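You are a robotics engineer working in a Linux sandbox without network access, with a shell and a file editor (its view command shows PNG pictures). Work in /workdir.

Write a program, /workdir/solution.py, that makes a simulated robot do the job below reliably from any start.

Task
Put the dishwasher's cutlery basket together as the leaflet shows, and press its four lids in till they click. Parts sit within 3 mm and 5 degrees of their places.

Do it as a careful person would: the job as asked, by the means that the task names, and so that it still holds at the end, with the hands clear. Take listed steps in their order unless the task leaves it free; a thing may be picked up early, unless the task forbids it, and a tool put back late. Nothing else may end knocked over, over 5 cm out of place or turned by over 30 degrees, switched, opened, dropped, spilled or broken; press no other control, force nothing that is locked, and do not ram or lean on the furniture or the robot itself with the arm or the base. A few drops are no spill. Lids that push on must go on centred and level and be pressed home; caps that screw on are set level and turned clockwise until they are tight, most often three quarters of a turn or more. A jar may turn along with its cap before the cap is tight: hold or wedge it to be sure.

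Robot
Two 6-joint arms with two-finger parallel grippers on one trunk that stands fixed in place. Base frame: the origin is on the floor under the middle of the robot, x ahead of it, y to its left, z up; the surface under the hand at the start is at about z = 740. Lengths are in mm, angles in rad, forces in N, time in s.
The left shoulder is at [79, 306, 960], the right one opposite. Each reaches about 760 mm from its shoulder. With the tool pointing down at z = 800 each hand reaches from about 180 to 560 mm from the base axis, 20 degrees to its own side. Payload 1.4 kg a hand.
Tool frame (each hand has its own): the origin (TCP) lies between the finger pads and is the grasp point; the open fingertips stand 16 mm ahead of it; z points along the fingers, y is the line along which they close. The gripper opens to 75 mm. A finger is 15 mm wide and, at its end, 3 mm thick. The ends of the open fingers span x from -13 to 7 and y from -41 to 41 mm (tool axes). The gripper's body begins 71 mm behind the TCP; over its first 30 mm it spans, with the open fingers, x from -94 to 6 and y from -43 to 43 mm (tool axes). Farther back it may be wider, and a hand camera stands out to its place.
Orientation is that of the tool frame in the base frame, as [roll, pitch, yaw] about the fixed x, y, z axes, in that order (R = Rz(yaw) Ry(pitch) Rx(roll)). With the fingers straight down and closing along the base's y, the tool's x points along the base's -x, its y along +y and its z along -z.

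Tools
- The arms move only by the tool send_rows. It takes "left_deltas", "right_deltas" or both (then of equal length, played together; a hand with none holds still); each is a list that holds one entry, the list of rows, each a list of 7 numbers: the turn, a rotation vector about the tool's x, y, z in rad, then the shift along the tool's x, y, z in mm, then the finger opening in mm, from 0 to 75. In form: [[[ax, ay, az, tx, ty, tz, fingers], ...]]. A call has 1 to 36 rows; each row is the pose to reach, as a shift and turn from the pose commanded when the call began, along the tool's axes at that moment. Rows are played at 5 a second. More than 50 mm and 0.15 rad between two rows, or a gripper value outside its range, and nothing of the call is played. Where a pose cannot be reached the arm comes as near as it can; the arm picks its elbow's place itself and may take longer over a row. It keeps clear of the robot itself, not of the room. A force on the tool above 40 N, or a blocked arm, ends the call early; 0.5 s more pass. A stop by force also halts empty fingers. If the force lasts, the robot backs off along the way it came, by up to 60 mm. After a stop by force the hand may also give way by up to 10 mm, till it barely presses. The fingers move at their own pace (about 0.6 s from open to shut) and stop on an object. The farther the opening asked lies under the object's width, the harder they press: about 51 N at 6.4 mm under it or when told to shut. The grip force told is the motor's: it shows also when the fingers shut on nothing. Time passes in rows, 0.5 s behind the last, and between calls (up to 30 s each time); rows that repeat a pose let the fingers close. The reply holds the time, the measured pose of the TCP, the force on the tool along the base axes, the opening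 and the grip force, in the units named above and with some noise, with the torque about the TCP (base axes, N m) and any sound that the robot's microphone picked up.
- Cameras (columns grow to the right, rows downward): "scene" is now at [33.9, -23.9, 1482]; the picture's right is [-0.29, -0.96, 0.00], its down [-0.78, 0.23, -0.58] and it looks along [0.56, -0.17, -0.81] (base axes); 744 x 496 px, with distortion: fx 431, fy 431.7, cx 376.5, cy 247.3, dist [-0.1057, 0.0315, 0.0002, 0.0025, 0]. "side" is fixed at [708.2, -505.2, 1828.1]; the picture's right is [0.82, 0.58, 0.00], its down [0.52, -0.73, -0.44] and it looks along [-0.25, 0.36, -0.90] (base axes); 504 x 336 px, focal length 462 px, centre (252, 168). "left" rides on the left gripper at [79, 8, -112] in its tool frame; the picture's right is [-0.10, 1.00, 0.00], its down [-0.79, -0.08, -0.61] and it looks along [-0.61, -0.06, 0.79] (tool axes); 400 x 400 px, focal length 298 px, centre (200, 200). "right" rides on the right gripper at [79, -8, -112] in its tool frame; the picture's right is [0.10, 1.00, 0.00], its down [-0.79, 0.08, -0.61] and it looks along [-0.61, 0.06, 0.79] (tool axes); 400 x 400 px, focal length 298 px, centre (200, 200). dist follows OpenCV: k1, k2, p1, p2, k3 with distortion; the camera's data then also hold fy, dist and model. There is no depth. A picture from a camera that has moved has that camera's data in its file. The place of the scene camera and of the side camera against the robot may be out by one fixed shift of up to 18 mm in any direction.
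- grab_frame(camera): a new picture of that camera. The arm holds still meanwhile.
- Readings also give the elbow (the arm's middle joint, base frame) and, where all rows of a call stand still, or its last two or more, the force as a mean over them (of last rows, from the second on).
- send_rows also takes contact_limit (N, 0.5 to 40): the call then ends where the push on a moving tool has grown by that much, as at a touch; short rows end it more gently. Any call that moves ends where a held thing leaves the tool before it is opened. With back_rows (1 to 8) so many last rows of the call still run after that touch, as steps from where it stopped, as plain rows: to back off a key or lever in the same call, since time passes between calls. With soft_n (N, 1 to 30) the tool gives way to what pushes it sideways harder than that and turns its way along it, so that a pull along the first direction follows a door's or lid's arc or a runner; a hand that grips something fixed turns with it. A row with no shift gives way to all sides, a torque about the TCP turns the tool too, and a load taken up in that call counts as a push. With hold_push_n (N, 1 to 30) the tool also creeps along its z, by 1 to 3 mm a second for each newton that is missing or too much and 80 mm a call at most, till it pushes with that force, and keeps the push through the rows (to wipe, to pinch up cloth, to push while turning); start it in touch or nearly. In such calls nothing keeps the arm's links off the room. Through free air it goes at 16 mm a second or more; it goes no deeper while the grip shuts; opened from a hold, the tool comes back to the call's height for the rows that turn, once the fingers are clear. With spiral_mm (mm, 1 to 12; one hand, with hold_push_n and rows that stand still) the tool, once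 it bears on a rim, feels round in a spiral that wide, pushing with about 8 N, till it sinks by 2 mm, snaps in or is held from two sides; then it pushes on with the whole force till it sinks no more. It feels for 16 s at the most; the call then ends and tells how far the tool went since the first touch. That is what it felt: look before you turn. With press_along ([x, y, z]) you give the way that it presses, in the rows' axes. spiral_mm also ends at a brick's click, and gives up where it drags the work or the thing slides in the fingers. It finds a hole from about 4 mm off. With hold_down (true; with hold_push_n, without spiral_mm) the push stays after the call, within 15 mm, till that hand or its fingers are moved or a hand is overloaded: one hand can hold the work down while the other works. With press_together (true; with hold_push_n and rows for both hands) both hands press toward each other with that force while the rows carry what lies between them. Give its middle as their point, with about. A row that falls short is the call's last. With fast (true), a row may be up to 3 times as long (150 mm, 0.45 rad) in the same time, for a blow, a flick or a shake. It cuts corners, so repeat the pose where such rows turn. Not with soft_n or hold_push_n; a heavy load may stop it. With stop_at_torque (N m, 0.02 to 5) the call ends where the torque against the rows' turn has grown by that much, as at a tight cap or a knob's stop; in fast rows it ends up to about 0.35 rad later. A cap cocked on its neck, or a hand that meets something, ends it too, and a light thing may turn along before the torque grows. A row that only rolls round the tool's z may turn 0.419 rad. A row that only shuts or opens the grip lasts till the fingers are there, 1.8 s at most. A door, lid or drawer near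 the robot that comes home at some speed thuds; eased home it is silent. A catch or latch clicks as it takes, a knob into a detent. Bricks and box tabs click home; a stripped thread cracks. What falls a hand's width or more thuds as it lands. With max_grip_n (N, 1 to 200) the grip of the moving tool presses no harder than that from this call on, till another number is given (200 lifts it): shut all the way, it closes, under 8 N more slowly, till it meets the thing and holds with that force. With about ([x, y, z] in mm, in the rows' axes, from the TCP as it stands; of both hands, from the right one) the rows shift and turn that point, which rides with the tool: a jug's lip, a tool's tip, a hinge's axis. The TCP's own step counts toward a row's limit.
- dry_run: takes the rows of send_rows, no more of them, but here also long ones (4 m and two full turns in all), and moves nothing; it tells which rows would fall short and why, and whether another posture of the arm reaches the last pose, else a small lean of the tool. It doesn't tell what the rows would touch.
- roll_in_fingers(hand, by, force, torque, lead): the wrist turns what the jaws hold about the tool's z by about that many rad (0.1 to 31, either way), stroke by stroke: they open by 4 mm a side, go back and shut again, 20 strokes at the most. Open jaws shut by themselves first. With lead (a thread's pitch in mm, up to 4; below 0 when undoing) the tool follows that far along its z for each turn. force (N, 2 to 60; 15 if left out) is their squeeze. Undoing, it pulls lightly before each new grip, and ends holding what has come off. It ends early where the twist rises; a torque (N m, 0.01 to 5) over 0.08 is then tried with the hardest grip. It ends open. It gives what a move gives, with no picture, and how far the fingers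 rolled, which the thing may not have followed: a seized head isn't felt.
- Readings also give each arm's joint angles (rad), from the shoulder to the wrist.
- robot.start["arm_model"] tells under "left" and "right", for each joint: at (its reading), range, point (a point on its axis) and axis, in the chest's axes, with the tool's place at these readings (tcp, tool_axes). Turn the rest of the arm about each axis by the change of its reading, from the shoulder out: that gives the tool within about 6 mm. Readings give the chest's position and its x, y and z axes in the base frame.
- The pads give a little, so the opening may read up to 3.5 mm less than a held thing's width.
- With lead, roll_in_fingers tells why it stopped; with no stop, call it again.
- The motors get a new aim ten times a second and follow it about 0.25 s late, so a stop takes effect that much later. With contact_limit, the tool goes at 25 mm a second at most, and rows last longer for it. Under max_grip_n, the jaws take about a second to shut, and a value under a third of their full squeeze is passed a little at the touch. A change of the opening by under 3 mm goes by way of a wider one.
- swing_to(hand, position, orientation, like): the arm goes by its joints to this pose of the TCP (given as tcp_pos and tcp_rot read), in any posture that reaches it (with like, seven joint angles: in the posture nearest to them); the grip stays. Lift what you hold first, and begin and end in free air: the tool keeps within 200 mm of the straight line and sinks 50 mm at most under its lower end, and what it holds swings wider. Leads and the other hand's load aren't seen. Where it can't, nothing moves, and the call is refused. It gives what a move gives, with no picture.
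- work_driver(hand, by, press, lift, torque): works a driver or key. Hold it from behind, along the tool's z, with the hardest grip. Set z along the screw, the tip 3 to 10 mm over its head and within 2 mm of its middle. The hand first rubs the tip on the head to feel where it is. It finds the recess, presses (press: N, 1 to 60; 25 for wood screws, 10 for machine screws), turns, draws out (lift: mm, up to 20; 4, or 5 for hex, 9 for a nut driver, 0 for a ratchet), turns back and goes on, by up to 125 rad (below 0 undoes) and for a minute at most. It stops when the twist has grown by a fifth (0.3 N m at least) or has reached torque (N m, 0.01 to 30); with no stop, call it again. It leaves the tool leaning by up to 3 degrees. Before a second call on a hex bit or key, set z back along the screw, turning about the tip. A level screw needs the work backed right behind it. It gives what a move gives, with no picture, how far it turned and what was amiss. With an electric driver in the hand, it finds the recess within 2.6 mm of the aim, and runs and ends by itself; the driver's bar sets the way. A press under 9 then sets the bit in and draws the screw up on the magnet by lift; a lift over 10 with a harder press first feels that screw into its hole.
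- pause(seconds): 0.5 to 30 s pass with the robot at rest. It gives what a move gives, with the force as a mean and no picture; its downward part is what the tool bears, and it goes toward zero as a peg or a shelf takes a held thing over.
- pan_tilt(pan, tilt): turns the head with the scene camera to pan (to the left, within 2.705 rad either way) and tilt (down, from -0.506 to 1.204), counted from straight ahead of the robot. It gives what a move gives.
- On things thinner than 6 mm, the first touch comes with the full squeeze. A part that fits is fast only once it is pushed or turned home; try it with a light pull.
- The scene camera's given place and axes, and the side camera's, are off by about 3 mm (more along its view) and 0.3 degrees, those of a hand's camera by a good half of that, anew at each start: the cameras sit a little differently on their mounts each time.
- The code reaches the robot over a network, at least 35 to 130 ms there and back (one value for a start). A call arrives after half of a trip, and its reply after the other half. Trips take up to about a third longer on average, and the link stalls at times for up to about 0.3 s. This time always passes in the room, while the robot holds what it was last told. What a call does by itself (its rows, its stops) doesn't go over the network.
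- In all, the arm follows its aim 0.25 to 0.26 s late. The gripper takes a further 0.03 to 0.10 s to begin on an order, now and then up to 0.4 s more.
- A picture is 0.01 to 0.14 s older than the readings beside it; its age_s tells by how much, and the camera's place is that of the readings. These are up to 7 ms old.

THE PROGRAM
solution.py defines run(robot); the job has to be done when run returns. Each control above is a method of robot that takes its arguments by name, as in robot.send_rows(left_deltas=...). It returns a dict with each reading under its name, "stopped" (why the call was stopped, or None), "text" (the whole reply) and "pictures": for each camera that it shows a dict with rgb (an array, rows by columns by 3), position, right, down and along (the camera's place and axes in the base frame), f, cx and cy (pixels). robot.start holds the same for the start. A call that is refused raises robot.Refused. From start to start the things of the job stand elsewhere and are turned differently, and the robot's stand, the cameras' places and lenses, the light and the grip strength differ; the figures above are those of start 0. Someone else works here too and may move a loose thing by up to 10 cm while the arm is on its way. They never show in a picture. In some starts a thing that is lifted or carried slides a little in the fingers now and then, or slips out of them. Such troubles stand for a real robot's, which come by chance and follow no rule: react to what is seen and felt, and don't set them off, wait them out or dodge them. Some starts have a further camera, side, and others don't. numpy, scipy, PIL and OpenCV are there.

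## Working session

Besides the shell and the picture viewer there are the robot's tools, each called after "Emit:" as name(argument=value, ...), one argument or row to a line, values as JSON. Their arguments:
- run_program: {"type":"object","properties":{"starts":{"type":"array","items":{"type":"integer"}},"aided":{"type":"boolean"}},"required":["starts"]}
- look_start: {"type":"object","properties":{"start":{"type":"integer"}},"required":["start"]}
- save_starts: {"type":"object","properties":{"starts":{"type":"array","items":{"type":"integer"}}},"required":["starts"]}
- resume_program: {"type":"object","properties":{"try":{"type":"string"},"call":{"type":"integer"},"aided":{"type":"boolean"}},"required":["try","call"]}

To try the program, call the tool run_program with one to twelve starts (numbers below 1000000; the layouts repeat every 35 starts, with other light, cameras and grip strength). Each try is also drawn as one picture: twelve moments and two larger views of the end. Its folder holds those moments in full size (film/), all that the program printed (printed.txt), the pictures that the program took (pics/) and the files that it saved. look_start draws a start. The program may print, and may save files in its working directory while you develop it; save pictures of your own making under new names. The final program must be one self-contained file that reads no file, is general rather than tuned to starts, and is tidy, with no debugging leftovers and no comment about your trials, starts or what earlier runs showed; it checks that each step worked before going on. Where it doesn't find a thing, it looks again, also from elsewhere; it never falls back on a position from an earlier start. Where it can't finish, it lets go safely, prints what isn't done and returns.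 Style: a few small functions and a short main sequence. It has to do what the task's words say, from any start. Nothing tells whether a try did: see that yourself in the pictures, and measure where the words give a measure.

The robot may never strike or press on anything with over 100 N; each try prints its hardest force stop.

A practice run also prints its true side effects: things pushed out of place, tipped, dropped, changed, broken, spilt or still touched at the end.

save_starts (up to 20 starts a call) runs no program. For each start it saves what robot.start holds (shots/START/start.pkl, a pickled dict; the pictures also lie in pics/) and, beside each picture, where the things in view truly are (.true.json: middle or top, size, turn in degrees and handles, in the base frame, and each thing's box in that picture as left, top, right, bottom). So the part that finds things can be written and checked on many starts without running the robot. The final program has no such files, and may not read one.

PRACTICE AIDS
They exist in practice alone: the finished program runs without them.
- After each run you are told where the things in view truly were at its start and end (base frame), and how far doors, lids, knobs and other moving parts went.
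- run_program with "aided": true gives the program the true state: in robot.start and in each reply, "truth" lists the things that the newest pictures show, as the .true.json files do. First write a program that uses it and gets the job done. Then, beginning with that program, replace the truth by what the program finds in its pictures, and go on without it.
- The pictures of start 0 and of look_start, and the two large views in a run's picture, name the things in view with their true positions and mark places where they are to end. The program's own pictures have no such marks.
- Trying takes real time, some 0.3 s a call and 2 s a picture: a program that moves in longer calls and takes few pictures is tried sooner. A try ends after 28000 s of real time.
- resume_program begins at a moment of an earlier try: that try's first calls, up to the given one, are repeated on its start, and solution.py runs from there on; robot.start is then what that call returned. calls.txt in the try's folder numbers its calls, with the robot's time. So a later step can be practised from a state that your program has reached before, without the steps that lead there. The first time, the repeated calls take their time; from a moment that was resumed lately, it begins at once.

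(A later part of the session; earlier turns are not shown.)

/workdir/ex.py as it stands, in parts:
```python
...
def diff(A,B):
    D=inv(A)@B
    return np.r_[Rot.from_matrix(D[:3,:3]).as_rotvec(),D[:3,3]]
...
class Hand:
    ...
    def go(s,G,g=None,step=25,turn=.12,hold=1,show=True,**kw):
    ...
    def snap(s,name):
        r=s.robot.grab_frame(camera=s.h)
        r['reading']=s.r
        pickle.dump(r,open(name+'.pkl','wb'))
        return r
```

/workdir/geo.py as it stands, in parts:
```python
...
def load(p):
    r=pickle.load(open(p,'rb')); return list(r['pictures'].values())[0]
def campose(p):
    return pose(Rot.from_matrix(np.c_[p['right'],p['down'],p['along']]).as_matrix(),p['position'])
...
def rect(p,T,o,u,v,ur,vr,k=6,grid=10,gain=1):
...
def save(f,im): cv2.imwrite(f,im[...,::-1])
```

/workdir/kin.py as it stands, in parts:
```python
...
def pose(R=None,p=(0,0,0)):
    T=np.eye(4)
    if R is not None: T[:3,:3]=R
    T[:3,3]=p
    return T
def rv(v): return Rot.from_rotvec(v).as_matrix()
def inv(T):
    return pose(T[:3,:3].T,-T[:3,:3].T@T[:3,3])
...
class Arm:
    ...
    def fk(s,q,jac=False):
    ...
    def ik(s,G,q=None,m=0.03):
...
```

```bash
cd /workdir; cat > vis.py <<'E'
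import cv2
import numpy as np
from scipy.ndimage import gaussian_filter1d
from scipy.spatial.transform import Rotation
from kin import pose, rv, inv

def box(x, y, z):
    return np.sort(np.array([x, y, z], float).T, axis=0)

def lattice(x, y, z, cells, bar=3.0, frame=4.0):
    whole, bars = box(x, y, z), []
    for axis in np.flatnonzero(cells):
        lo, hi = whole[:, axis]
        middles = np.linspace(lo + frame, hi - frame, cells[axis] + 1)[1:-1]
        for span in [(lo, lo + frame), (hi - frame, hi)] + [(m - bar / 2, m + bar / 2) for m in middles]:
            bars.append(whole.copy())
            bars[-1][:, axis] = span
    return bars

def mirrored(boxes, *axes):
    for axis in axes:
        boxes = boxes + [np.sort(b * (1 - 2 * np.eye(3)[axis]), axis=0) for b in boxes]
    return boxes

class Shape:
    def __init__(self, boxes, step=1.5, piece=20.0):
        self.boxes = np.unique(np.round(boxes, 3), axis=0)
        rows = []
        for b in self.boxes:
            for axis in range(3):
                j, k = (axis + 1) % 3, (axis + 2) % 3
                ticks = (np.arange(np.ceil(b[0, axis] / step - .3), np.floor(b[1, axis] / step - .7) + 1) + .5) * step
                for side_j in (0, 1):
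                    for side_k in (0, 1):
                        row = np.tile([0., 0, 0, axis, 2 * side_j - 1, 2 * side_k - 1], (len(ticks), 1))
                        row[:, axis], row[:, j], row[:, k] = ticks, b[side_j, j], b[side_k, k]
                        rows.append(row)
        rows = np.unique(np.vstack(rows), axis=0)
        axis = rows[:, 3].astype(int)
        u, v = np.eye(3)[(axis + 1) % 3] * rows[:, 4:5], np.eye(3)[(axis + 2) % 3] * rows[:, 5:6]
        keep = np.ones(len(rows), bool)
        for b in self.boxes:
            for out in (u + v, u - v, v - u):
                probe = rows[:, :3] + .1 * out
                keep &= ~((probe > b[0]) & (probe < b[1])).all(1)
        self.points, self.tangent, self.u, self.v = rows[keep, :3], np.eye(3)[axis[keep]], u[keep], v[keep]
        key = np.c_[np.where(self.tangent > 0, np.round(self.points / piece), self.points), rows[keep, 3:]]
        self.piece = np.unique(key, axis=0, return_inverse=True)[1].ravel()
        self.step = step

def apply(T, points):
    return np.asarray(points, float) @ T[:3, :3].T + T[:3, 3]

def hidden(boxes, eye, points):
    slope = (1 / (points - eye + 1e-9)).astype(np.float32)
    corners = (boxes - eye).astype(np.float32)
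    enter = np.zeros((len(points), len(boxes)), np.float32)
    leave = np.ones_like(enter)
    for axis in range(3):
        a, b = np.outer(slope[:, axis], corners[:, 0, axis]), np.outer(slope[:, axis], corners[:, 1, axis])
        enter, leave = np.maximum(enter, np.minimum(a, b)), np.minimum(leave, np.maximum(a, b))
    return (enter < leave).any(1)

def twist(x):
    return pose(rv(x[:3]), x[3:])

def untwist(T):
    return np.r_[Rotation.from_matrix(T[:3, :3]).as_rotvec(), T[:3, 3]]

FINGER = np.array([(x, y, z) for x, y, z in [(-8, 0, 16), (2, 0, 16), (-8, 3, 16), (2, 3, 16), (6, 0, -71), (6, 24, -71),
                                             (-60, 0, -71), (-60, 24, -71), (-13,0,0),(-13,8,0),(6,0,0),(6,8,0)]], float)

class View:
    def __init__(self, picture, tool, opening):
        self.rgb = picture['rgb']
        self.focal, self.centre = picture['f'], np.array([picture['cx'], picture['cy']]) - .5
        axes = np.c_[picture['right'], picture['down'], picture['along']]
        self.camera = pose(Rotation.from_matrix(axes).as_matrix(), picture['position'])
        self.tool = tool
        grey = cv2.GaussianBlur(np.log(self.rgb.astype(np.float32).mean(2) + 15), (0, 0), .6)
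        slope = np.dstack([cv2.Sobel(grey, cv2.CV_32F, 1, 0, ksize=1), cv2.Sobel(grey, cv2.CV_32F, 0, 1, ksize=1)])
        energy = cv2.GaussianBlur((slope ** 2).sum(2), (0, 0), 2.5)
        self.free = np.ones(grey.shape, np.uint8)
        self.free[298:] = 0
        for side in (-1, 1):
            finger = (FINGER + [0, opening / 2, 0]) * [1, side, 1]
            cv2.fillConvexPoly(self.free, cv2.convexHull(self.project(apply(tool, finger)).astype(np.int32)), 0)
        self.free = cv2.erode(self.free, np.ones((7, 7), np.uint8), borderValue=0)
        self.slope = slope / np.sqrt(energy + .03 ** 2)[..., None] * self.free[..., None]

    def project(self, points):
        local = apply(inv(self.camera), points)
        return local[..., :2] / np.maximum(local[..., 2:], 1) * self.focal + self.centre

    def sees(self, points):
        pixel = np.clip(np.round(self.project(points)), 0, np.array(self.free.shape[::-1]) - 1).astype(int)
        return self.free[pixel[..., 1], pixel[..., 0]] > 0

    def visible(self, shape, T, others=()):
        eye = self.camera[:3, 3]
        to_eye = apply(inv(T), eye) - shape.points
        points = apply(T, shape.points + .05 * (shape.u + shape.v))
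        shown = (((to_eye * shape.u).sum(1) > 0) | ((to_eye * shape.v).sum(1) > 0)) & self.sees(points)
        for body, place in [*others, (shape, T)]:
            shown[shown] = ~hidden(body.boxes, apply(inv(place), eye), apply(inv(place), points[shown]))
        return np.flatnonzero(shown)

    def profiles(self, shape, T, shown, reach):
        points = shape.points[shown]
        pixel = self.project(apply(T, points))
        along = (self.project(apply(T, points + .1 * shape.tangent[shown])) - pixel) * 10 * shape.step
        length = np.linalg.norm(along, axis=1) + 1e-9
        normal = along[:, ::-1] * [-1, 1] / length[:, None]
        nudges = np.diag([1e-4] * 3 + [1e-2] * 3)
        rate = np.stack([((self.project(apply(T @ twist(x), points)) - pixel) * normal).sum(1) / x.sum() for x in nudges], 1)
        offsets = np.arange(-reach, reach + .1, .5)
        spots = (pixel[:, None] + offsets[:, None] * normal[:, None]).astype(np.float32)
        across = (cv2.remap(self.slope, spots, None, cv2.INTER_LINEAR) * normal[:, None].astype(np.float32)).sum(2)
        order = np.argsort(shape.piece[shown], kind='stable')
        starts = np.flatnonzero(np.diff(shape.piece[shown][order], prepend=-1))
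        weight, across, rate = (np.add.reduceat((length * a.T).T[order], starts) for a in (np.ones(len(length)), across, rate))
        strength = np.minimum(np.abs(across / weight[:, None]), 1.5) ** 2
        strength -= gaussian_filter1d(strength, 8, axis=1, mode='nearest')
        return strength.astype(np.float32), rate / weight[:, None], weight

def climb(tables, spread, start, swarm, blurs):
    strength, rate, weight = tables
    rate = (rate @ spread).astype(np.float32)
    reach, base = (strength.shape[1] - 1) / 4, np.arange(len(weight)) * strength.shape[1]
    weight = (weight / 100).astype(np.float32)
    def read(table, x):
        at = np.clip(2 * (x.astype(np.float32) @ rate.T + reach), 0, 4 * reach - .01)
        index = at.astype(np.int32)
        at -= index
        index += base
        return table.ravel()[index] * (1 - at) + table.ravel()[index + 1] * at
    normal = (rate.T * weight) @ rate
    x = swarm
    for blur in blurs:
        smooth = gaussian_filter1d(strength, 2 * blur, axis=1, mode='constant') if blur else strength
        slope = np.gradient(smooth, .5, axis=1)
        curve = np.average(np.abs(np.gradient(slope, .5, axis=1)).mean(1), weights=weight) * .7
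        solve = np.linalg.inv(normal * curve + np.eye(len(normal)))
        for _ in range(6):
            x = x + ((read(slope, x) * weight) @ rate - (x + start)) @ solve
        score = read(smooth, x) @ weight - .5 * ((x + start) ** 2).sum(1)
        best = np.argsort(-score)[:max(len(x) // 2, 8)]
        x, score = x[best], score[best]
    return x, score, rate

def fit(view, shape, guess, spread, others=(), swarm=300, seed=0):
    random = np.random.default_rng(seed)
    shown = view.visible(shape, guess, others)
    if len(shown) < 20:
        return guess, 0., 0.
    zero = np.zeros(spread.shape[1])
    rate = view.profiles(shape, guess, shown, 1)[1] @ spread
    reach = int(np.clip(3 * np.median(np.linalg.norm(rate, axis=1)) + 5, 8, 50))
    tables = view.profiles(shape, guess, shown, reach)
    results = []
    for blurs in ((2, 1, .5), (.7, .5, 0)) + (((4, 2, 1, .5),) if reach > 15 else ()):
        xs, _, rate = climb(tables, spread, zero, random.normal(size=(swarm, len(zero))), blurs)
        picks = []
        for x in xs:
            if len(picks) < 2 and all(np.abs(rate @ (x - p)).mean() > 1 for p in picks):
                picks.append(x)
        for x in picks:
            for count, size, blur in ((40, 2., (1, .5)), (20, 1., (.5, 0)), (1, 0, (0,))):
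                tab = view.profiles(shape, guess @ twist(spread @ x), shown, 8)
                local = tab[1] @ spread
                scatter = np.linalg.cholesky(np.linalg.inv(local.T @ local / len(local) * len(zero) / max(size, .01) ** 2 + np.eye(len(zero))))
                steps = random.normal(size=(count, len(zero))) @ scatter.T
                steps[0] = 0
                step, score, _ = climb(tab, spread, x, steps, blur)
                x = x + step[0]
            results.append((score[0], x))
    x = max(results, key=lambda r: r[0])[1]
    T = guess @ twist(spread @ x)
    shown = view.visible(shape, T, others)
    if len(shown) < 20:
        return T, 0., 0.
    tab = view.profiles(shape, T, shown, 8)
    step, score, _ = climb(tab, spread, x, zero[None], (0, 0))
    fit.log = sorted(round(float(r[0]), 1) for r in results)
    return guess @ twist(spread @ (x + step[0])), float(score[0]), float(score[0] * 100 / tab[2].sum())
E
cat > dev.py <<'E'
from vis import *
import pickle
from geo import rect,save,load,campose
def tcp(r,h): return pose(Rotation.from_euler('xyz',r[h+'_tcp_rot']).as_matrix(),r[h+'_tcp_pos'])
def vload(f):
    r=pickle.load(open(f,'rb')); h,p=list(r['pictures'].items())[0]
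    if 'reading' in r: return View(p,tcp(r['reading'],h),r['reading'][h+'_grip_width'])
    return View(p,campose(p)@inv(CAM[h]),75)
CAM={}
_s=pickle.load(open('/workdir/shots/0/start.pkl','rb'))
for h in('left','right'): CAM[h]=inv(tcp(_s,h))@campose(_s['pictures'][h])
def draw(v,items,k=3,box=None,gain=.7,mask=False):
    im=cv2.resize((255*(v.rgb/255.)**gain).astype(np.uint8),None,fx=k,fy=k,interpolation=cv2.INTER_CUBIC)
    if mask:
        m=cv2.resize(v.free,None,fx=k,fy=k,interpolation=cv2.INTER_NEAREST); im[...,0][m==0]=np.minimum(im[...,0][m==0].astype(int)+50,255)
    for i,(sh,T) in enumerate(items):
        uv=((v.project(apply(T,sh.points[v.visible(sh,T,items[:i]+items[i+1:])]))+.5)*k).astype(int)
        im[np.clip(uv[:,1],0,im.shape[0]-1),np.clip(uv[:,0],0,im.shape[1]-1)]=[(0,255,0),(255,0,0),(255,255,0),(0,255,255),(255,0,255)][i%5]
    if box: im=im[int(box[1]*k):int(box[3]*k),int(box[0]*k):int(box[2]*k)]
    return im
def fmt(T): return f"{T[:3,3].round(1)} {Rotation.from_matrix(T[:3,:3]).as_euler('xyz',degrees=True).round(1)}"
def vrect(v,T,*a,**k): return rect(dict(rgb=v.rgb,f=v.focal,cx=v.centre[0]+.5,cy=v.centre[1]+.5),inv(v.camera)@T,*a,**k)
def SP(deg,mm,about=(0,0,0)):
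    S=np.diag(np.r_[np.radians(deg)*np.ones(3),mm*np.ones(3)])
    S[3:,:3]=np.cross(about,S[:3,:3].T).T
    return S
E
cat > g4.py <<'E'
from dev import *
import time
def basket(fb=2.6,wb=3,z1=83,t=2.5,ft=3,z0=3,H=95,X=101,Y=55,gap=2,rw=2,rp=5):
    b=lattice((-X,X),(-Y,Y),(0,ft),(24,13,0),fb)
    b+=mirrored(lattice((-X,X),(Y-t,Y),(z0,z1),(20,0,7),wb)+[box((-X,X),(Y-t,Y),(z1,H))],1)
    b+=mirrored(lattice((X-t,X),(-Y+t,Y-t),(z0,z1),(0,10,7),wb)+[box((X-t,X),(-Y,Y),(z1,H))],0)
    b+=mirrored([box((gap,gap+rw),(Y-t-rp,Y-t),(3,86)),box((49.25+gap,49.25+gap+rw),(Y-t-rp,Y-t),(3,79)),box((49.25-gap,49.25-gap-rw),(Y-t-rp,Y-t),(3,79)),box((X-t-rp,X-t),(gap,gap+rw),(3,79))],0,1)
    return b
if __name__=='__main__':
    sh=Shape(basket());print(len(sh.points),len(sh.boxes))
    B=pose(rv([0,0,np.radians(-91)]),[401,-50,740]);Ws={}
    for n in ['003_start11/a%d'%i for i in (1,2,3,4,5,6,7)]+['004_start11/a%d'%i for i in range(8)]:
        v=vload(f'runs/{n}.pkl')
        for seed in range(2):
            t=time.time();W,s,q=fit(v,sh,B,SP(2,4,(0,0,95)),seed=seed)
            print(n,fmt(W),round(s,1),round(q,2),fit.log,round(time.time()-t,1),flush=True)
        Ws[n]=W
    pickle.dump(Ws,open('v/Ws.pkl','wb'))
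    v=vload('runs/004_start11/a0.pkl');v2=vload('runs/003_start11/a1.pkl')
    save('v/a.png',np.hstack([draw(v,[(sh,Ws['004_start11/a0'])],2,mask=True),draw(v2,[(sh,Ws['003_start11/a1'])],2,mask=True)]))
E
python3 g4.py
```

```text
29392 155
003_start11/a1 [412.5 -53.1 740.7] [  6.6   0.  -90.5] 22.1 0.13 [12.4, 31.3, 37.8, 42.3, 45.2] 1.0
003_start11/a1 [412.5 -53.2 741.3] [  6.6  -2.  -90.9] 12.8 0.08 [-0.1, 15.6, 30.6, 31.2, 46.9] 0.9
003_start11/a2 [408.7 -49.8 731.3] [  3.6   1.6 -91. ] 16.5 0.08 [11.3, 30.1, 34.9, 35.8, 38.9] 1.0
003_start11/a2 [407.6 -49.3 732.4] [  3.7  -0.6 -90.8] 26.2 0.13 [2.5, 10.3, 22.9, 36.6, 38.9] 0.9
003_start11/a3 [407.2 -50.9 733.6] [  3.4   1.1 -90.7] 33.8 0.17 [35.1, 36.9, 47.2, 52.3, 54.0] 0.9
003_start11/a3 [406.3 -52.7 737.6] [  2.6  -0.2 -90.8] 24.3 0.14 [34.0, 34.0, 36.1, 48.5, 54.2] 0.9
003_start11/a4 [400.3 -52.6 741. ] [ -0.5  -0.5 -90.8] 35.9 0.18 [24.2, 46.2, 46.7, 46.7, 51.9] 0.8
003_start11/a4 [399.7 -53.3 742.1] [ -0.9  -0.6 -90.6] 53.1 0.28 [37.4, 46.2, 47.8, 50.1, 50.7] 0.8
003_start11/a5 [399.7 -53.5 742.7] [ -0.6  -0.3 -90.8] 71.0 0.38 [52.8, 70.7, 71.0, 71.4, 73.9] 0.8
003_start11/a5 [399.7 -53.4 742.6] [ -0.6  -0.2 -90.8] 67.0 0.36 [50.1, 57.5, 71.6, 73.2, 77.2] 0.9
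003_start11/a6 [399.5 -52.9 738.8] [ -1.   -0.  -90.9] 17.4 0.19 [15.7, 17.1, 18.3, 19.2] 0.5
003_start11/a6 [399.5 -53.1 739.2] [ -0.9  -0.1 -90.8] 17.6 0.19 [15.8, 16.1, 18.3, 18.4] 0.5
003_start11/a7 [399.1 -51.4 738.2] [ -0.9  -0.  -91.1] 17.0 0.2 [16.8, 17.0] 0.4
003_start11/a7 [399.1 -51.4 738.2] [ -0.9  -0.  -91.1] 17.0 0.2 [16.9, 17.0] 0.3
004_start11/a0 [398.5 -51.7 742.8] [ -1.2  -0.5 -90.8] 81.7 0.31 [60.9, 67.4, 74.8, 77.0, 85.0] 0.9
004_start11/a0 [399.1 -51.7 742.9] [ -0.7  -0.5 -90.8] 78.4 0.3 [63.5, 65.1, 67.5, 76.2] 0.9
004_start11/a1 [399.2 -51.  743.5] [ -1.1  -0.4 -90.7] 99.1 0.43 [48.4, 54.0, 59.5, 59.6, 115.3] 0.7
004_start11/a1 [399.7 -51.3 743.1] [ -0.7  -0.5 -90.7] 106.6 0.46 [46.9, 101.6, 104.5, 111.9, 116.9] 0.6
004_start11/a2 [402.6 -53.4 741.8] [  0.5  -0.4 -91.2] 88.1 0.4 [24.7, 36.3, 43.6, 55.9, 88.9] 0.5
004_start11/a2 [402.4 -53.6 741.9] [ -0.1  -0.4 -91.3] 92.5 0.43 [39.6, 54.8, 78.8, 86.2, 97.2] 0.6
004_start11/a3 [401.1 -51.8 742.8] [ -1.4  -0.4 -90.8] 49.1 0.26 [47.0, 49.4, 52.1, 59.4, 61.6] 0.7
004_start11/a3 [400.5 -52.  742.3] [ -0.9  -0.8 -90.9] 60.7 0.32 [43.2, 50.2, 51.8, 52.5, 60.2] 0.6
004_start11/a4 [400.7 -52.7 744. ] [  0.7   0.2 -90.8] 62.2 0.34 [49.8, 54.0, 54.4, 62.2, 62.9] 0.6
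004_start11/a4 [401.4 -52.6 743.1] [ -0.6  -0.2 -90.4] 68.3 0.38 [48.0, 51.3, 57.5, 57.7, 64.2] 0.6
004_start11/a5 [401.9 -51.2 743.1] [ -0.5  -0.2 -90.8] 77.6 0.45 [36.6, 42.6, 75.1, 75.5, 78.6] 0.5
004_start11/a5 [401.7 -51.  742.9] [ -0.7  -0.1 -90.7] 70.2 0.41 [36.8, 63.1, 65.0, 71.6, 78.3] 0.5
004_start11/a6 [402.6 -52.7 741.5] [ -0.5  -0.  -91.2] 51.9 0.31 [31.6, 39.4, 48.6, 52.1, 53.5, 62.4] 0.5
004_start11/a6 [402.6 -52.9 741.6] [ -0.6  -0.1 -91.1] 37.8 0.23 [42.0, 42.2, 44.4, 45.0, 48.4, 53.4] 0.5
004_start11/a7 [402.7 -54.8 741.3] [ -0.2  -0.7 -91. ] 52.1 0.27 [32.4, 37.1, 44.7, 48.3, 48.9, 49.7] 1.2
004_start11/a7 [402.1 -55.4 743.4] [  0.3  -1.  -91.1] 52.3 0.27 [33.7, 36.9, 43.9, 47.0, 52.3, 52.4] 0.8
```

View /workdir/v/a.png

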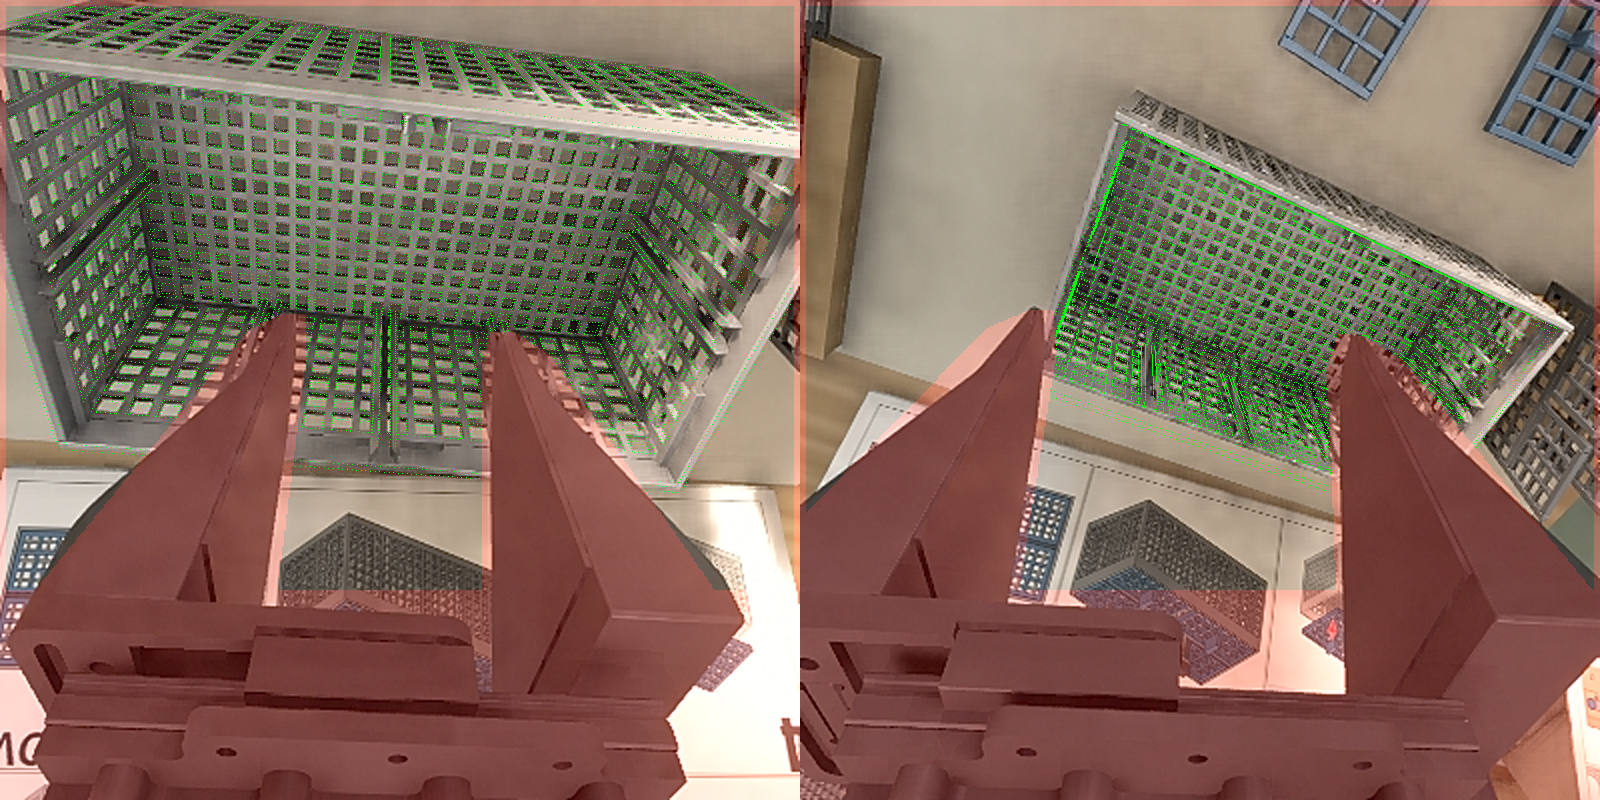

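```bash
cd /workdir; python3 - <<'E'
s=open('vis.py').read()
s=s.replace("""        self.step = step
""","""        self.long = np.bincount(self.piece)[self.piece] * step > .88 * piece
        self.step = step
""")
s=s.replace("""        grey = cv2.GaussianBlur(np.log(self.rgb.astype(np.float32).mean(2) + 15), (0, 0), .6)
        slope = np.dstack([cv2.Sobel(grey, cv2.CV_32F, 1, 0, ksize=1), cv2.Sobel(grey, cv2.CV_32F, 0, 1, ksize=1)])
        energy = cv2.GaussianBlur((slope ** 2).sum(2), (0, 0), 2.5)
""","""        light = np.log(self.rgb.astype(np.float32) + 15)
        grey = cv2.GaussianBlur(light.mean(2), (0, 0), .6)
        tint = cv2.GaussianBlur(light[..., 0] - light[..., 2], (0, 0), .8) * TINT
        slope = np.dstack([cv2.Sobel(plane, cv2.CV_32F, dx, 1 - dx, ksize=1) for plane in (grey, tint) for dx in (1, 0)])
        energy = cv2.GaussianBlur((slope ** 2).sum(2), (0, 0), 2.5)
""")
s=s.replace("class View:","TINT=1.5\nDENS=1.\nclass View:")
i=s.index("    def profiles(")
s=s[:i]+'''    def profiles(self, shape, T, shown, reach):
        shown = shown[np.argsort(shape.piece[shown], kind='stable')]
        points = shape.points[shown]
        pixel = self.project(apply(T, points))
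        along = (self.project(apply(T, points + .1 * shape.tangent[shown])) - pixel) * 10 * shape.step
        length = np.linalg.norm(along, axis=1) + 1e-9
        normal = along[:, ::-1] * [-1, 1] / length[:, None]
        nudges = np.diag([1e-4] * 3 + [1e-2] * 3)
        rate = np.stack([((self.project(apply(T @ twist(x), points)) - pixel) * normal).sum(1) / x.sum() for x in nudges], 1)
        offsets = np.arange(-reach, reach + .1, .5, dtype=np.float32)
        normal = normal.astype(np.float32)
        found = cv2.remap(self.slope, pixel[:, None].astype(np.float32) + offsets[:, None] * normal[:, None], None, cv2.INTER_LINEAR)
        across = found[..., 0::2] * normal[:, None, :1] + found[..., 1::2] * normal[:, None, 1:]
        starts = np.flatnonzero(np.diff(shape.piece[shown], prepend=-1))
        total = np.add.reduceat(length, starts)
        share = (length / np.repeat(total, np.diff(starts, append=len(length)))).astype(np.float32)
        strength = np.minimum((np.add.reduceat(across * share[:, None, None], starts) ** 2).sum(2), 2)
        strength -= gaussian_filter1d(strength, 8, axis=1, mode='reflect')
        cell = tuple(np.clip(pixel[:, ::-1], 0, np.array(self.free.shape) - 1).astype(int).T)
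        crowd = np.zeros(self.free.shape, np.float32)
        np.add.at(crowd, cell, length)
        crowd = cv2.GaussianBlur(crowd, (0, 0), 2)[cell] * 5
        weight = np.add.reduceat(length / np.maximum(crowd, 1) ** DENS, starts) / 30
        return strength, np.add.reduceat(rate * share[:, None], starts), weight


def climb(tables, spread, start, swarm, blurs, keep=8):
    strength, rate, weight = tables
    rate, weight = (rate @ spread).astype(np.float32), weight.astype(np.float32)
    reach, base = (strength.shape[1] - 1) / 4, np.arange(len(weight), dtype=np.int32) * strength.shape[1]

    def judge(x):
        at = np.clip(2 * (x.astype(np.float32) @ rate.T + reach), 0, 4 * reach - .01)
        index = at.astype(np.int32)
        at -= index
        index += base
        value = (smooth[index] * (1 - at) + smooth[index + 1] * at) @ weight - .5 * ((x + start) ** 2).sum(1)
        return value, ((slope[index] * (1 - at) + slope[index + 1] * at) * weight) @ rate - (x + start)

    x = swarm
    for blur in blurs:
        smooth = gaussian_filter1d(strength, 2 * blur + .1, axis=1, mode='constant')
        slope = np.gradient(smooth, .5, axis=1)
        curve = np.abs(np.gradient(slope, .5, axis=1)).mean(1) @ weight / weight.sum()
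        smooth, slope = smooth.ravel(), slope.ravel()
        solve = np.linalg.inv((rate.T * weight) @ rate * curve + np.eye(len(start)))
        gain = np.ones((len(x), 1))
        score, uphill = judge(x)
        for _ in range(7):
            trial = x + gain * (uphill @ solve)
            new_score, new_uphill = judge(trial)
            better = (new_score > score)[:, None]
            x, uphill, gain = np.where(better, trial, x), np.where(better, new_uphill, uphill), gain * np.where(better, 1.5, .3)
            score = np.maximum(score, new_score)
        best = np.argsort(-score)[:max(len(x) // 2, keep)]
        x, score = x[best], score[best]
    picks = []
    for i in range(len(x)):
        if len(picks) < keep and (np.abs((x[picks] - x[i]) @ rate.T).mean(1) > .7).all():
            picks.append(i)
    return start + x[picks], score[picks]


def fit(view, shape, guess, spread, others=(), swarm=400, seed=0):
    random = np.random.default_rng(seed)
    zero = np.zeros(spread.shape[1])
    place = lambda x: guess @ twist(spread @ x)

    def polish(x, shown, size, count, keep=1):
        tables = view.profiles(shape, place(x), shown, 10)
        rate = tables[1] @ spread
        scatter = np.linalg.cholesky(np.linalg.inv(rate.T @ rate / len(rate) * len(zero) / size ** 2 + np.eye(len(zero))))
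        steps = random.normal(size=(count, len(zero))) @ scatter.T
        steps[0] = 0
        xs, scores = climb(tables, spread, x, steps, (.6, .3, 0), keep)
        return scores[0], xs[0], tables[2].sum()

    shown = view.visible(shape, guess, others)
    if len(shown) < 20:
        return guess, 0., 0.
    starts = [zero]
    outline = shown[shape.long[shown]]
    if len(outline) > 20:
        rate = view.profiles(shape, guess, outline, 1)[1] @ spread
        tables = view.profiles(shape, guess, outline, int(np.clip(3 * np.median(np.linalg.norm(rate, axis=1)) + 5, 8, 60)))
        for blurs in ((3, 1.5, .7), (1.5, .7)):
            starts += list(climb(tables, spread, zero, random.normal(size=(swarm, len(zero))), blurs, 3)[0])
    results = sorted((polish(x, shown, 3, 60) for x in starts), key=lambda r: -r[0])
    fit.log = [round(float(r[0]), 1) for r in results]
    x = results[0][1]
    shown = view.visible(shape, place(x), others)
    if len(shown) < 20:
        return guess, 0., 0.
    score, x, total = polish(polish(x, shown, 3, 100)[1], shown, .5, 4)
    return place(x), float(score), float(score / total)
'''
s=s.replace("""[(-8, 0, 16), (2, 0, 16), (-8, 3, 16), (2, 3, 16), (6, 0, -71), (6, 24, -71),
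                                             (-60, 0, -71), (-60, 24, -71), (-13,0,0),(-13,8,0),(6,0,0),(6,8,0)]""","""[(-8, 0, 16), (2, 0, 16), (-8, 3, 16), (2, 3, 16), (6, 0, -71), (6, 27, -71),
                                             (-60, 0, -71), (-60, 27, -71), (4, 0, 0), (4, 4, 0)]""")
open('vis.py','w').write(s)
E
python3 g4.py
```

```text
29392 155
003_start11/a1 [395.6 -53.3 741.8] [ -1.2  -0.5 -90.7] 59.2 0.33 [53.2, 52.5, 48.5, 48.2, 26.6] 0.5
003_start11/a1 [395.6 -53.3 741.8] [ -1.1  -0.4 -90.7] 58.9 0.33 [53.3, 52.6, 49.2, 48.2, 30.0] 0.4
003_start11/a2 [396.3 -53.  743.1] [ -1.1  -0.5 -90.8] 97.3 0.38 [88.8, 87.7, 83.4, 80.4, 34.0] 0.5
003_start11/a2 [396.3 -53.  743.1] [ -1.1  -0.5 -90.8] 97.3 0.38 [88.7, 87.7, 83.8, 80.2, 41.3] 0.4
003_start11/a3 [396.7 -54.1 743.2] [ -1.1  -0.7 -90.8] 97.3 0.38 [89.0, 88.3, 83.6, 79.0, 33.5] 0.5
003_start11/a3 [396.7 -54.1 743.2] [ -1.1  -0.7 -90.8] 97.5 0.38 [88.6, 87.6, 83.6, 79.1, 40.5] 0.5
003_start11/a4 [400.  -53.3 741.7] [ -0.6  -0.5 -90.7] 83.0 0.37 [73.5, 73.4, 64.6, 54.9] 0.4
003_start11/a4 [400.  -53.3 741.7] [ -0.6  -0.5 -90.7] 83.1 0.37 [73.6, 73.4, 65.3, 54.9] 0.4
003_start11/a5 [399.6 -53.9 743.1] [ -0.6  -0.3 -90.7] 106.0 0.44 [93.7, 91.8, 67.2] 0.3
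003_start11/a5 [399.6 -53.9 743.1] [ -0.6  -0.2 -90.7] 105.8 0.44 [93.6, 91.6, 67.2] 0.3
003_start11/a6 [398.5 -53.9 739.7] [ -1.2  -0.4 -91.1] 29.9 0.28 [28.2, 27.6, 19.3] 0.2
003_start11/a6 [398.5 -53.9 739.7] [ -1.2  -0.4 -91.1] 29.8 0.28 [28.2, 27.5, 19.3] 0.2
003_start11/a7 [399.4 -51.7 738.4] [ -0.8   0.  -91.1] 20.7 0.27 [20.6, 20.3, 16.3] 0.3
003_start11/a7 [399.4 -51.7 738.4] [ -0.8   0.  -91.1] 20.6 0.27 [20.5, 20.4, 16.3] 0.3
004_start11/a0 [398.8 -51.7 742.5] [ -0.9  -0.5 -90.8] 170.0 0.4 [154.4, 153.7, 151.6, 125.1, 123.8] 0.4
004_start11/a0 [398.8 -51.7 742.6] [ -0.9  -0.5 -90.8] 171.2 0.4 [154.6, 153.4, 124.8, 123.8, 105.0] 0.4
004_start11/a1 [399.7 -51.  743.1] [ -0.7  -0.4 -90.8] 261.9 0.56 [236.3, 222.2, 193.2, 172.4, 170.5] 0.3
004_start11/a1 [399.7 -51.  743.1] [ -0.8  -0.4 -90.8] 261.2 0.56 [231.2, 227.0, 193.2, 180.6, 75.7] 0.3
004_start11/a2 [402.6 -53.5 741.8] [ -0.7  -0.2 -90.9] 246.0 0.57 [207.1, 195.5, 172.7, 152.9, 136.2, 61.3, 41.3] 0.4
004_start11/a2 [402.7 -53.5 741.7] [ -0.7  -0.2 -90.9] 246.2 0.57 [206.9, 187.9, 173.8, 153.0, 91.1, 87.4, 40.8] 0.3
004_start11/a3 [400.9 -52.  742.2] [ -1.   -0.7 -90.8] 173.7 0.46 [149.2, 148.4, 126.7, 117.6, 116.7, 114.1, 93.3] 0.3
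004_start11/a3 [400.9 -52.  742.2] [ -1.   -0.7 -90.8] 173.7 0.46 [148.4, 116.8, 116.4, 113.9, 113.2, 106.9, 93.3] 0.3
004_start11/a4 [401.  -52.5 743.5] [ -0.7  -0.1 -90.6] 168.2 0.54 [153.7, 152.9, 132.2, 124.3, 99.0] 0.3
004_start11/a4 [401.1 -52.5 743.5] [ -0.7  -0.2 -90.6] 170.2 0.55 [152.5, 151.7, 131.2, 124.2, 113.2] 0.3
004_start11/a5 [401.9 -51.2 742.8] [ -0.7  -0.2 -90.7] 176.0 0.52 [160.7, 160.6, 145.4, 140.8, 113.8] 0.2
004_start11/a5 [401.9 -51.2 742.8] [ -0.7  -0.2 -90.7] 175.9 0.52 [160.9, 160.8, 144.7, 140.8, 120.7] 0.2
004_start11/a6 [402.5 -52.3 741.4] [ -0.7   0.2 -91. ] 164.8 0.48 [142.3, 142.1, 141.5, 131.4, 130.6, 112.8, 97.0] 0.3
004_start11/a6 [402.5 -52.3 741.4] [ -0.7   0.2 -91. ] 164.8 0.48 [144.0, 142.6, 130.6, 128.7, 97.4, 83.8, 83.6] 0.3
004_start11/a7 [402.3 -54.6 741.5] [ -0.7  -0.5 -90.9] 125.6 0.47 [112.7, 112.2, 103.9, 83.7, 50.5] 0.4
004_start11/a7 [402.3 -54.6 741.5] [ -0.8  -0.4 -90.9] 125.3 0.47 [113.3, 112.3, 109.8, 99.7, 49.2] 0.4
```

```bash
cd /workdir; cat > g5.py <<'E'
from dev import *
from g4 import basket
Ws=pickle.load(open('v/Ws.pkl','rb'))
N=['004_start11/a%d'%i for i in range(8)]
V={n:vload(f'runs/{n}.pkl') for n in N}
def ev(sh):
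    o=[]
    for n in N:
        v=V[n];tab=v.profiles(sh,Ws[n],v.visible(sh,Ws[n]),10)
        o.append(climb(tab,SP(2,4),np.zeros(6),np.zeros((1,6)),(.3,0,0))[1][0]/tab[2].sum())
    return round(float(np.mean(o)),4)
for k,vals in dict(fb=(2.2,2.4,2.6,2.8,3),wb=(2.4,2.6,2.8,3,3.2),z1=(82,82.5,83,83.5),t=(2.2,2.5,2.7,3),ft=(2.5,3,3.5),z0=(2.5,3,3.5,4),H=(94,94.5,95,95.5),X=(100.5,100.75,101,101.25,101.5),Y=(54.5,54.75,55,55.25,55.5),gap=(1.6,1.8,2,2.2,2.4),rw=(1.6,2,2.4,2.8),rp=(4,5,6,7)).items():
    print(k,[(x,ev(Shape(basket(**{k:x})))) for x in vals],flush=True)
E
python3 g5.py
python3 - <<'E'
from dev import *
Ws=pickle.load(open('v/Ws.pkl','rb'))
o=[]
for n,org,u,ur in [('004_start11/a2',[0,52.5,0],[1,0,0],(-30,30)),('004_start11/a2',[0,47.5,0],[1,0,0],(-30,30)),('004_start11/a2',[0,47.5,0],[1,0,0],(35,95)),('004_start11/a6',[-93.5,0,0],[0,1,0],(-30,30)),('004_start11/a5',[0,47.5,0],[1,0,0],(-60,0)),('004_start11/a0',[-93.5,0,0],[0,1,0],(-10,50))]:
    v=vload(f'runs/{n}.pkl')
    o.append(vrect(v,Ws[n],org,u,[0,0,1],ur,(62,100),8,grid=5,gain=.6))
save('v/a.png',np.vstack([np.hstack(o[:3]),np.hstack(o[3:])]))
E
```

```text
fb [(2.2, 0.4537), (2.4, 0.4857), (2.6, 0.5026), (2.8, 0.5022), (3, 0.4851)]
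wb [(2.4, 0.5223), (2.6, 0.5203), (2.8, 0.5137), (3, 0.5026), (3.2, 0.485)]
z1 [(82, 0.4762), (82.5, 0.4987), (83, 0.5026), (83.5, 0.4889)]
t [(2.2, 0.489), (2.5, 0.5026), (2.7, 0.4806), (3, 0.4411)]
ft [(2.5, 0.4364), (3, 0.5026), (3.5, 0.5006)]
z0 [(2.5, 0.4873), (3, 0.5026), (3.5, 0.4977), (4, 0.4768)]
H [(94, 0.4828), (94.5, 0.499), (95, 0.5026), (95.5, 0.4811)]
X [(100.5, 0.4438), (100.75, 0.4687), (101, 0.5026), (101.25, 0.4996), (101.5, 0.4886)]
Y [(54.5, 0.4413), (54.75, 0.4696), (55, 0.5026), (55.25, 0.4653), (55.5, 0.4399)]
gap [(1.6, 0.4954), (1.8, 0.4989), (2, 0.5026), (2.2, 0.503), (2.4, 0.5012)]
rw [(1.6, 0.4986), (2, 0.5026), (2.4, 0.5055), (2.8, 0.5061)]
rp [(4, 0.5054), (5, 0.5026), (6, 0.4929), (7, 0.4972)]
```

View /workdir/v/a.png

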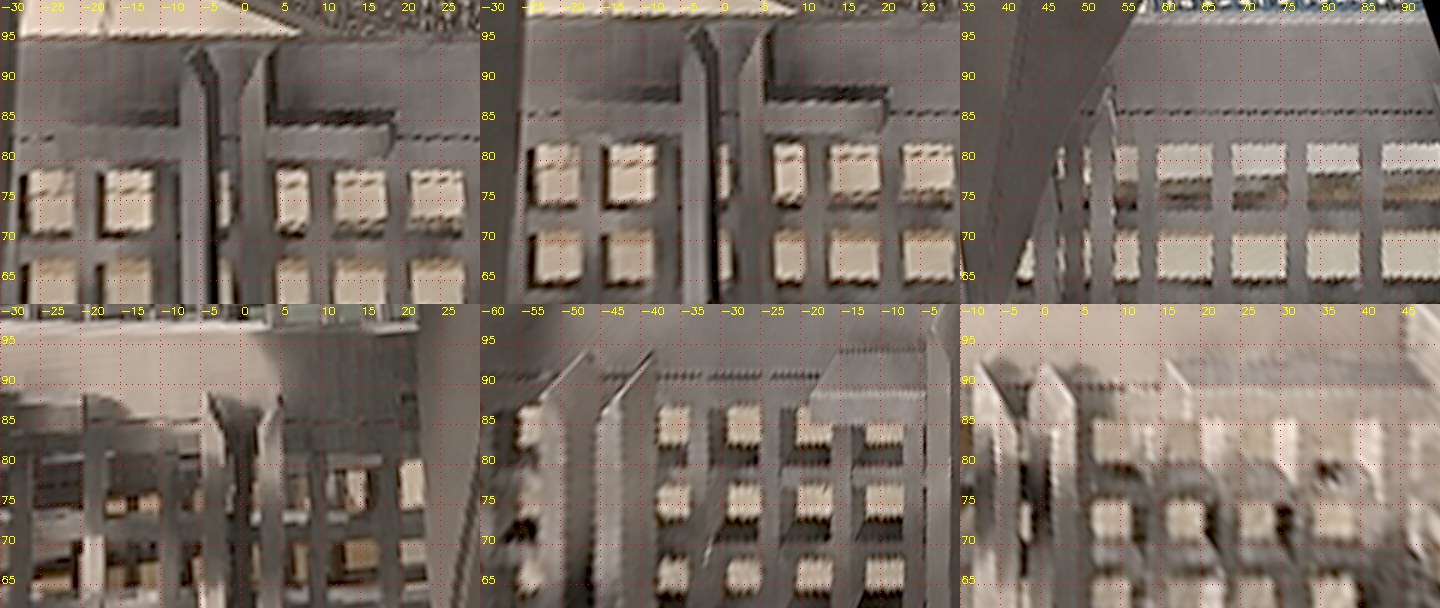

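```bash
cd /workdir; cat > g6.py <<'E'
from dev import *
def Z(deg,p): return pose(rv([0,0,np.radians(deg)]),p)
div=Shape([box((-51.5,51.5),(-1.5,1.5),(0,83))])
han=Shape([box((-97.5,97.5),(-1.5,1.5),(0,83)),box((-38,38),(-5,5),(122,134))])
lid=Shape([box((-45.5,45.5),(-24.5,24.5),(0,8))])
o=[]
v=vload('runs/004_start11/a17.pkl');W,s,q=fit(v,div,Z(13,[375,184,746]),SP(1.5,3,(0,0,40)));print(fmt(W),s,q)
a=vrect(v,W,[0,1.5,0],[1,0,0],[0,0,1],(-60,60),(-5,90),6,gain=.55)
v=vload('runs/004_start11/a18.pkl');W,s,q=fit(v,div,Z(13,[375,184,746]),SP(1.5,3,(0,0,40)));print(fmt(W),s,q)
b=vrect(v,W,[0,1.5,0],[1,0,0],[0,0,1],(-60,60),(-5,90),6,gain=.55)
v=vload('runs/004_start11/a9.pkl');W,s,q=fit(v,han,Z(-1,[458,-286,746]),SP(1.5,3,(0,0,40)));print(fmt(W),s,q)
c=vrect(v,W,[0,1.5,0],[1,0,0],[0,0,1],(-120,120),(-5,140),6,gain=.55)
save('v/a.png',np.vstack([np.hstack([a,b]),c]))
E
python3 g6.py
```

```text
[370.6 184.1 752.5] [ 2.2  4.1 15.3] 7.510579947982215 0.4396782689243532
[372.3 178.8 741.3] [-0.3  5.  14.8] 7.601317253992869 0.4878571555940795
[ 454.  -286.6  745.4] [-0.1  1.3  0.1] 12.924118204173146 0.361391735094268
```

View /workdir/v/a.png

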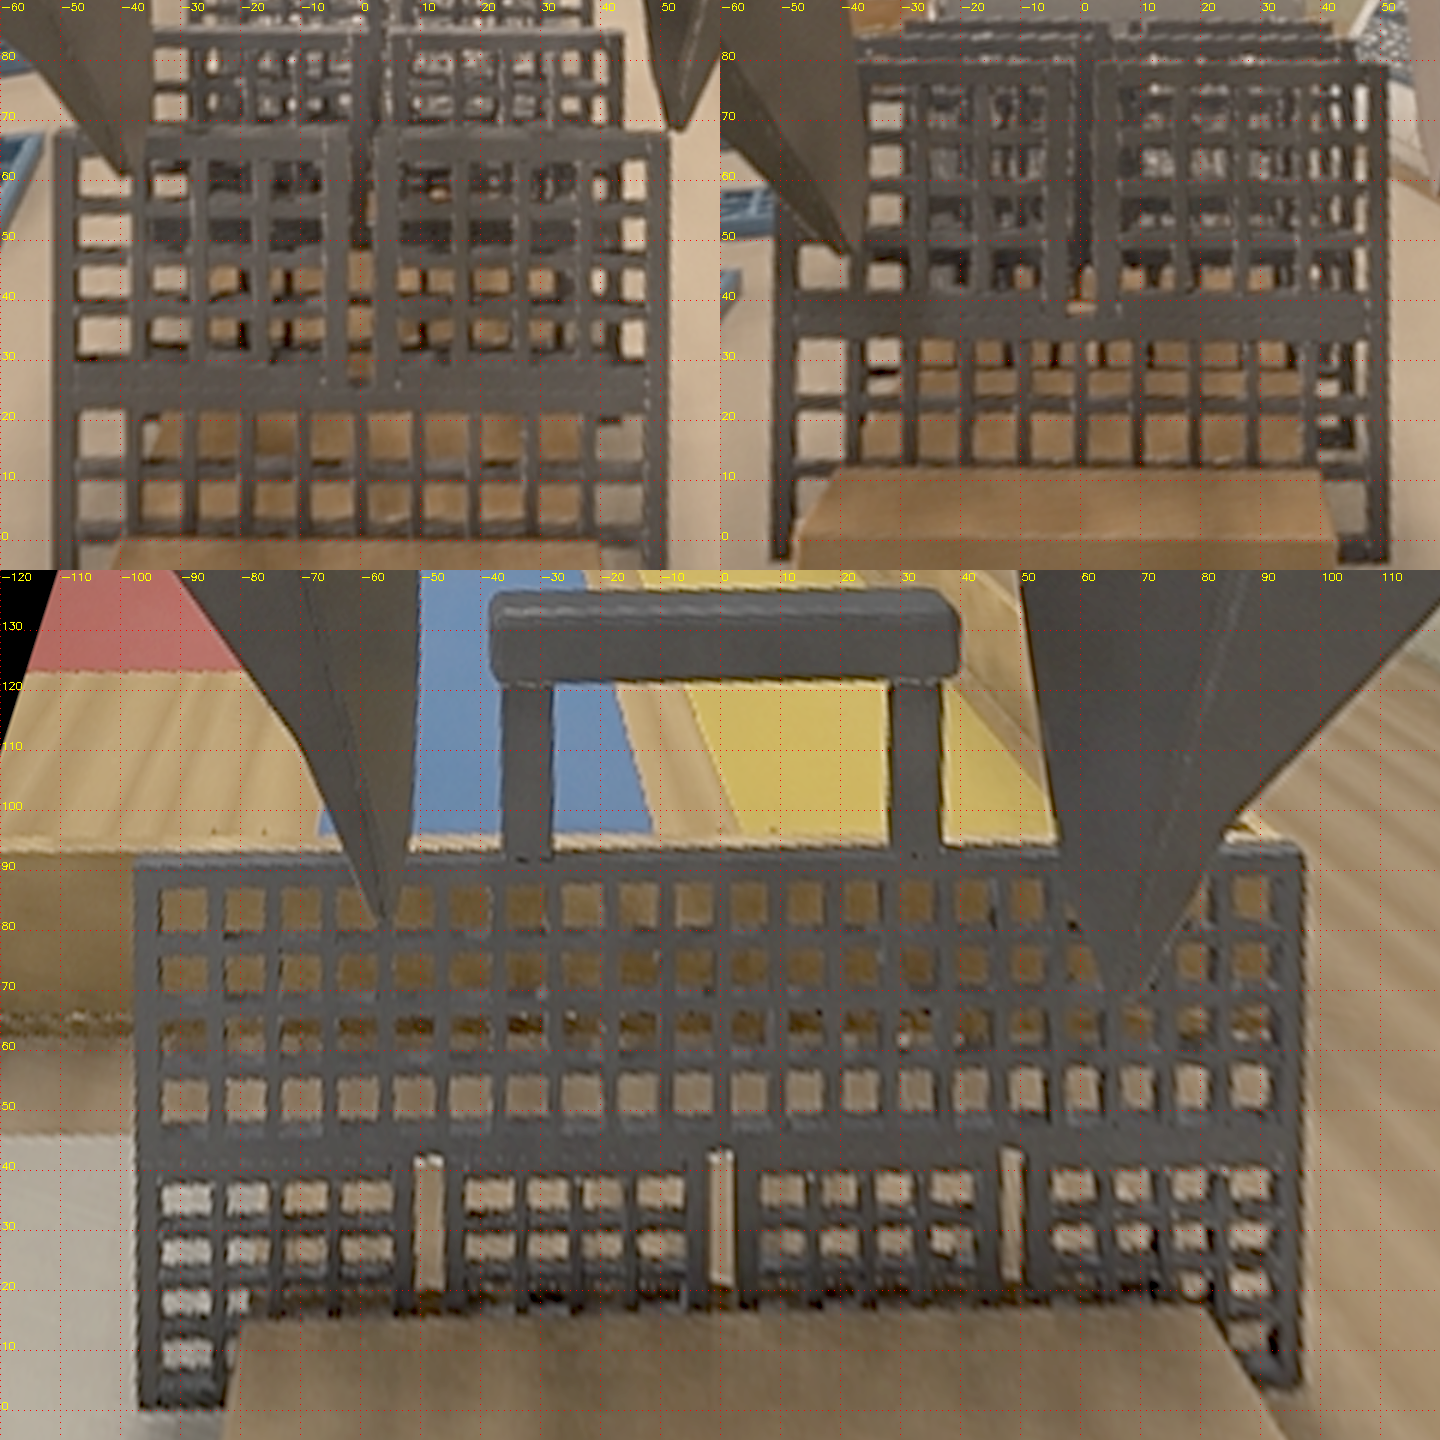

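```bash
cd /workdir; cat > solution.py <<'E'
import sys; sys.path.insert(0,'/workdir')
from ex import *
def Q(r,h): return np.array(r[h+'_joint angles'])[[0,1,3,4,5,6]]
def run(robot):
    np.set_printoptions(linewidth=200,suppress=True)
    R=Hand(robot,'right');L=Hand(robot,'left')
    L.go(at([300,330,1000],0,0))
    G=at([400,-60,930],20,15)
    R.go(G)
    q0,_=R.arm.ik(G)
    for d in list(range(0,21,4))+list(range(16,-21,-4))+list(range(-16,1,4)):
        q=q0+d*1e-3
        r=R.go(R.arm.fk(q),show=False,hold=0)
        qq,_=R.arm.ik(tcp(r,'right'),q)
        print(d,((Q(r,'right')-q0)*1e3).round(),r['right_ft_force'],r['right_wrist_torque'],r['time'])
    r=robot.pause(seconds=3);print((Q(r,'right')-q0)*1e3)
    # decaying dither
    for amp in (20,14):
      for k in range(2):
        R.go(R.arm.fk(q0+.05*(-1)**k),show=False)
        rows=[]
        for i in range(12):
            rows.append([float(x) for x in diff(R.cmd,R.arm.fk(q0+amp*1e-3*(1-i/12)*(-1)**i))]+[75])
        rows+=[[float(x) for x in diff(R.cmd,G)]+[75]]
        r=robot.send_rows(right_deltas=[rows]);R.cmd=G
        print('dither',amp,((Q(r,'right')-q0)*1e3).round(),(tcp(r,'right')-G)[:3,3].round(1))
    B=[t for t in robot.start['truth'] if 'cutlery' in t['name']][0];print(B)
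    x,y,_=B['centre']
    # grip the end wall nearest the right arm
    R.go(at([x-20,y-100,900],0,15),g=30);R.snap('b0')
    R.go(at([x-20,y-100,835],0,15));R.snap('b1')
    R.go(R.cmd,g=0,hold=3);R.snap('b2')
    R.go(at([x-20,y-100,890],0,15),step=10);R.snap('b3')
    R.go(at([x-110,y-100,890],35,15),step=10);R.snap('b4')
    r=R.go(at([x-110,y-100,830],35,15),step=5);R.snap('b5')
    R.go(R.cmd,g=30,hold=3)
    R.go(at([x-110,y-100,920],35,15));R.snap('b6')
E
python3 -c "
import json
for s in (28,4,26):
  print([t for t in json.load(open(f'/workdir/shots/{s}/pics/000_scene.true.json'))['things'] if 'leaf' in t['name'] or 'tray' in t['name']])"
```

```text
[]
[]
[{'name': 'bamboo linen tray', 'centre': [450.0, -405.0, 762.0], 'size': [300.0, 426.0, 45.0], 'yaw': -90.0, 'tilt': 0, 'foot_top_z': [740.0, 785.0], 'box': [227, 382, 618, 512]}]
```

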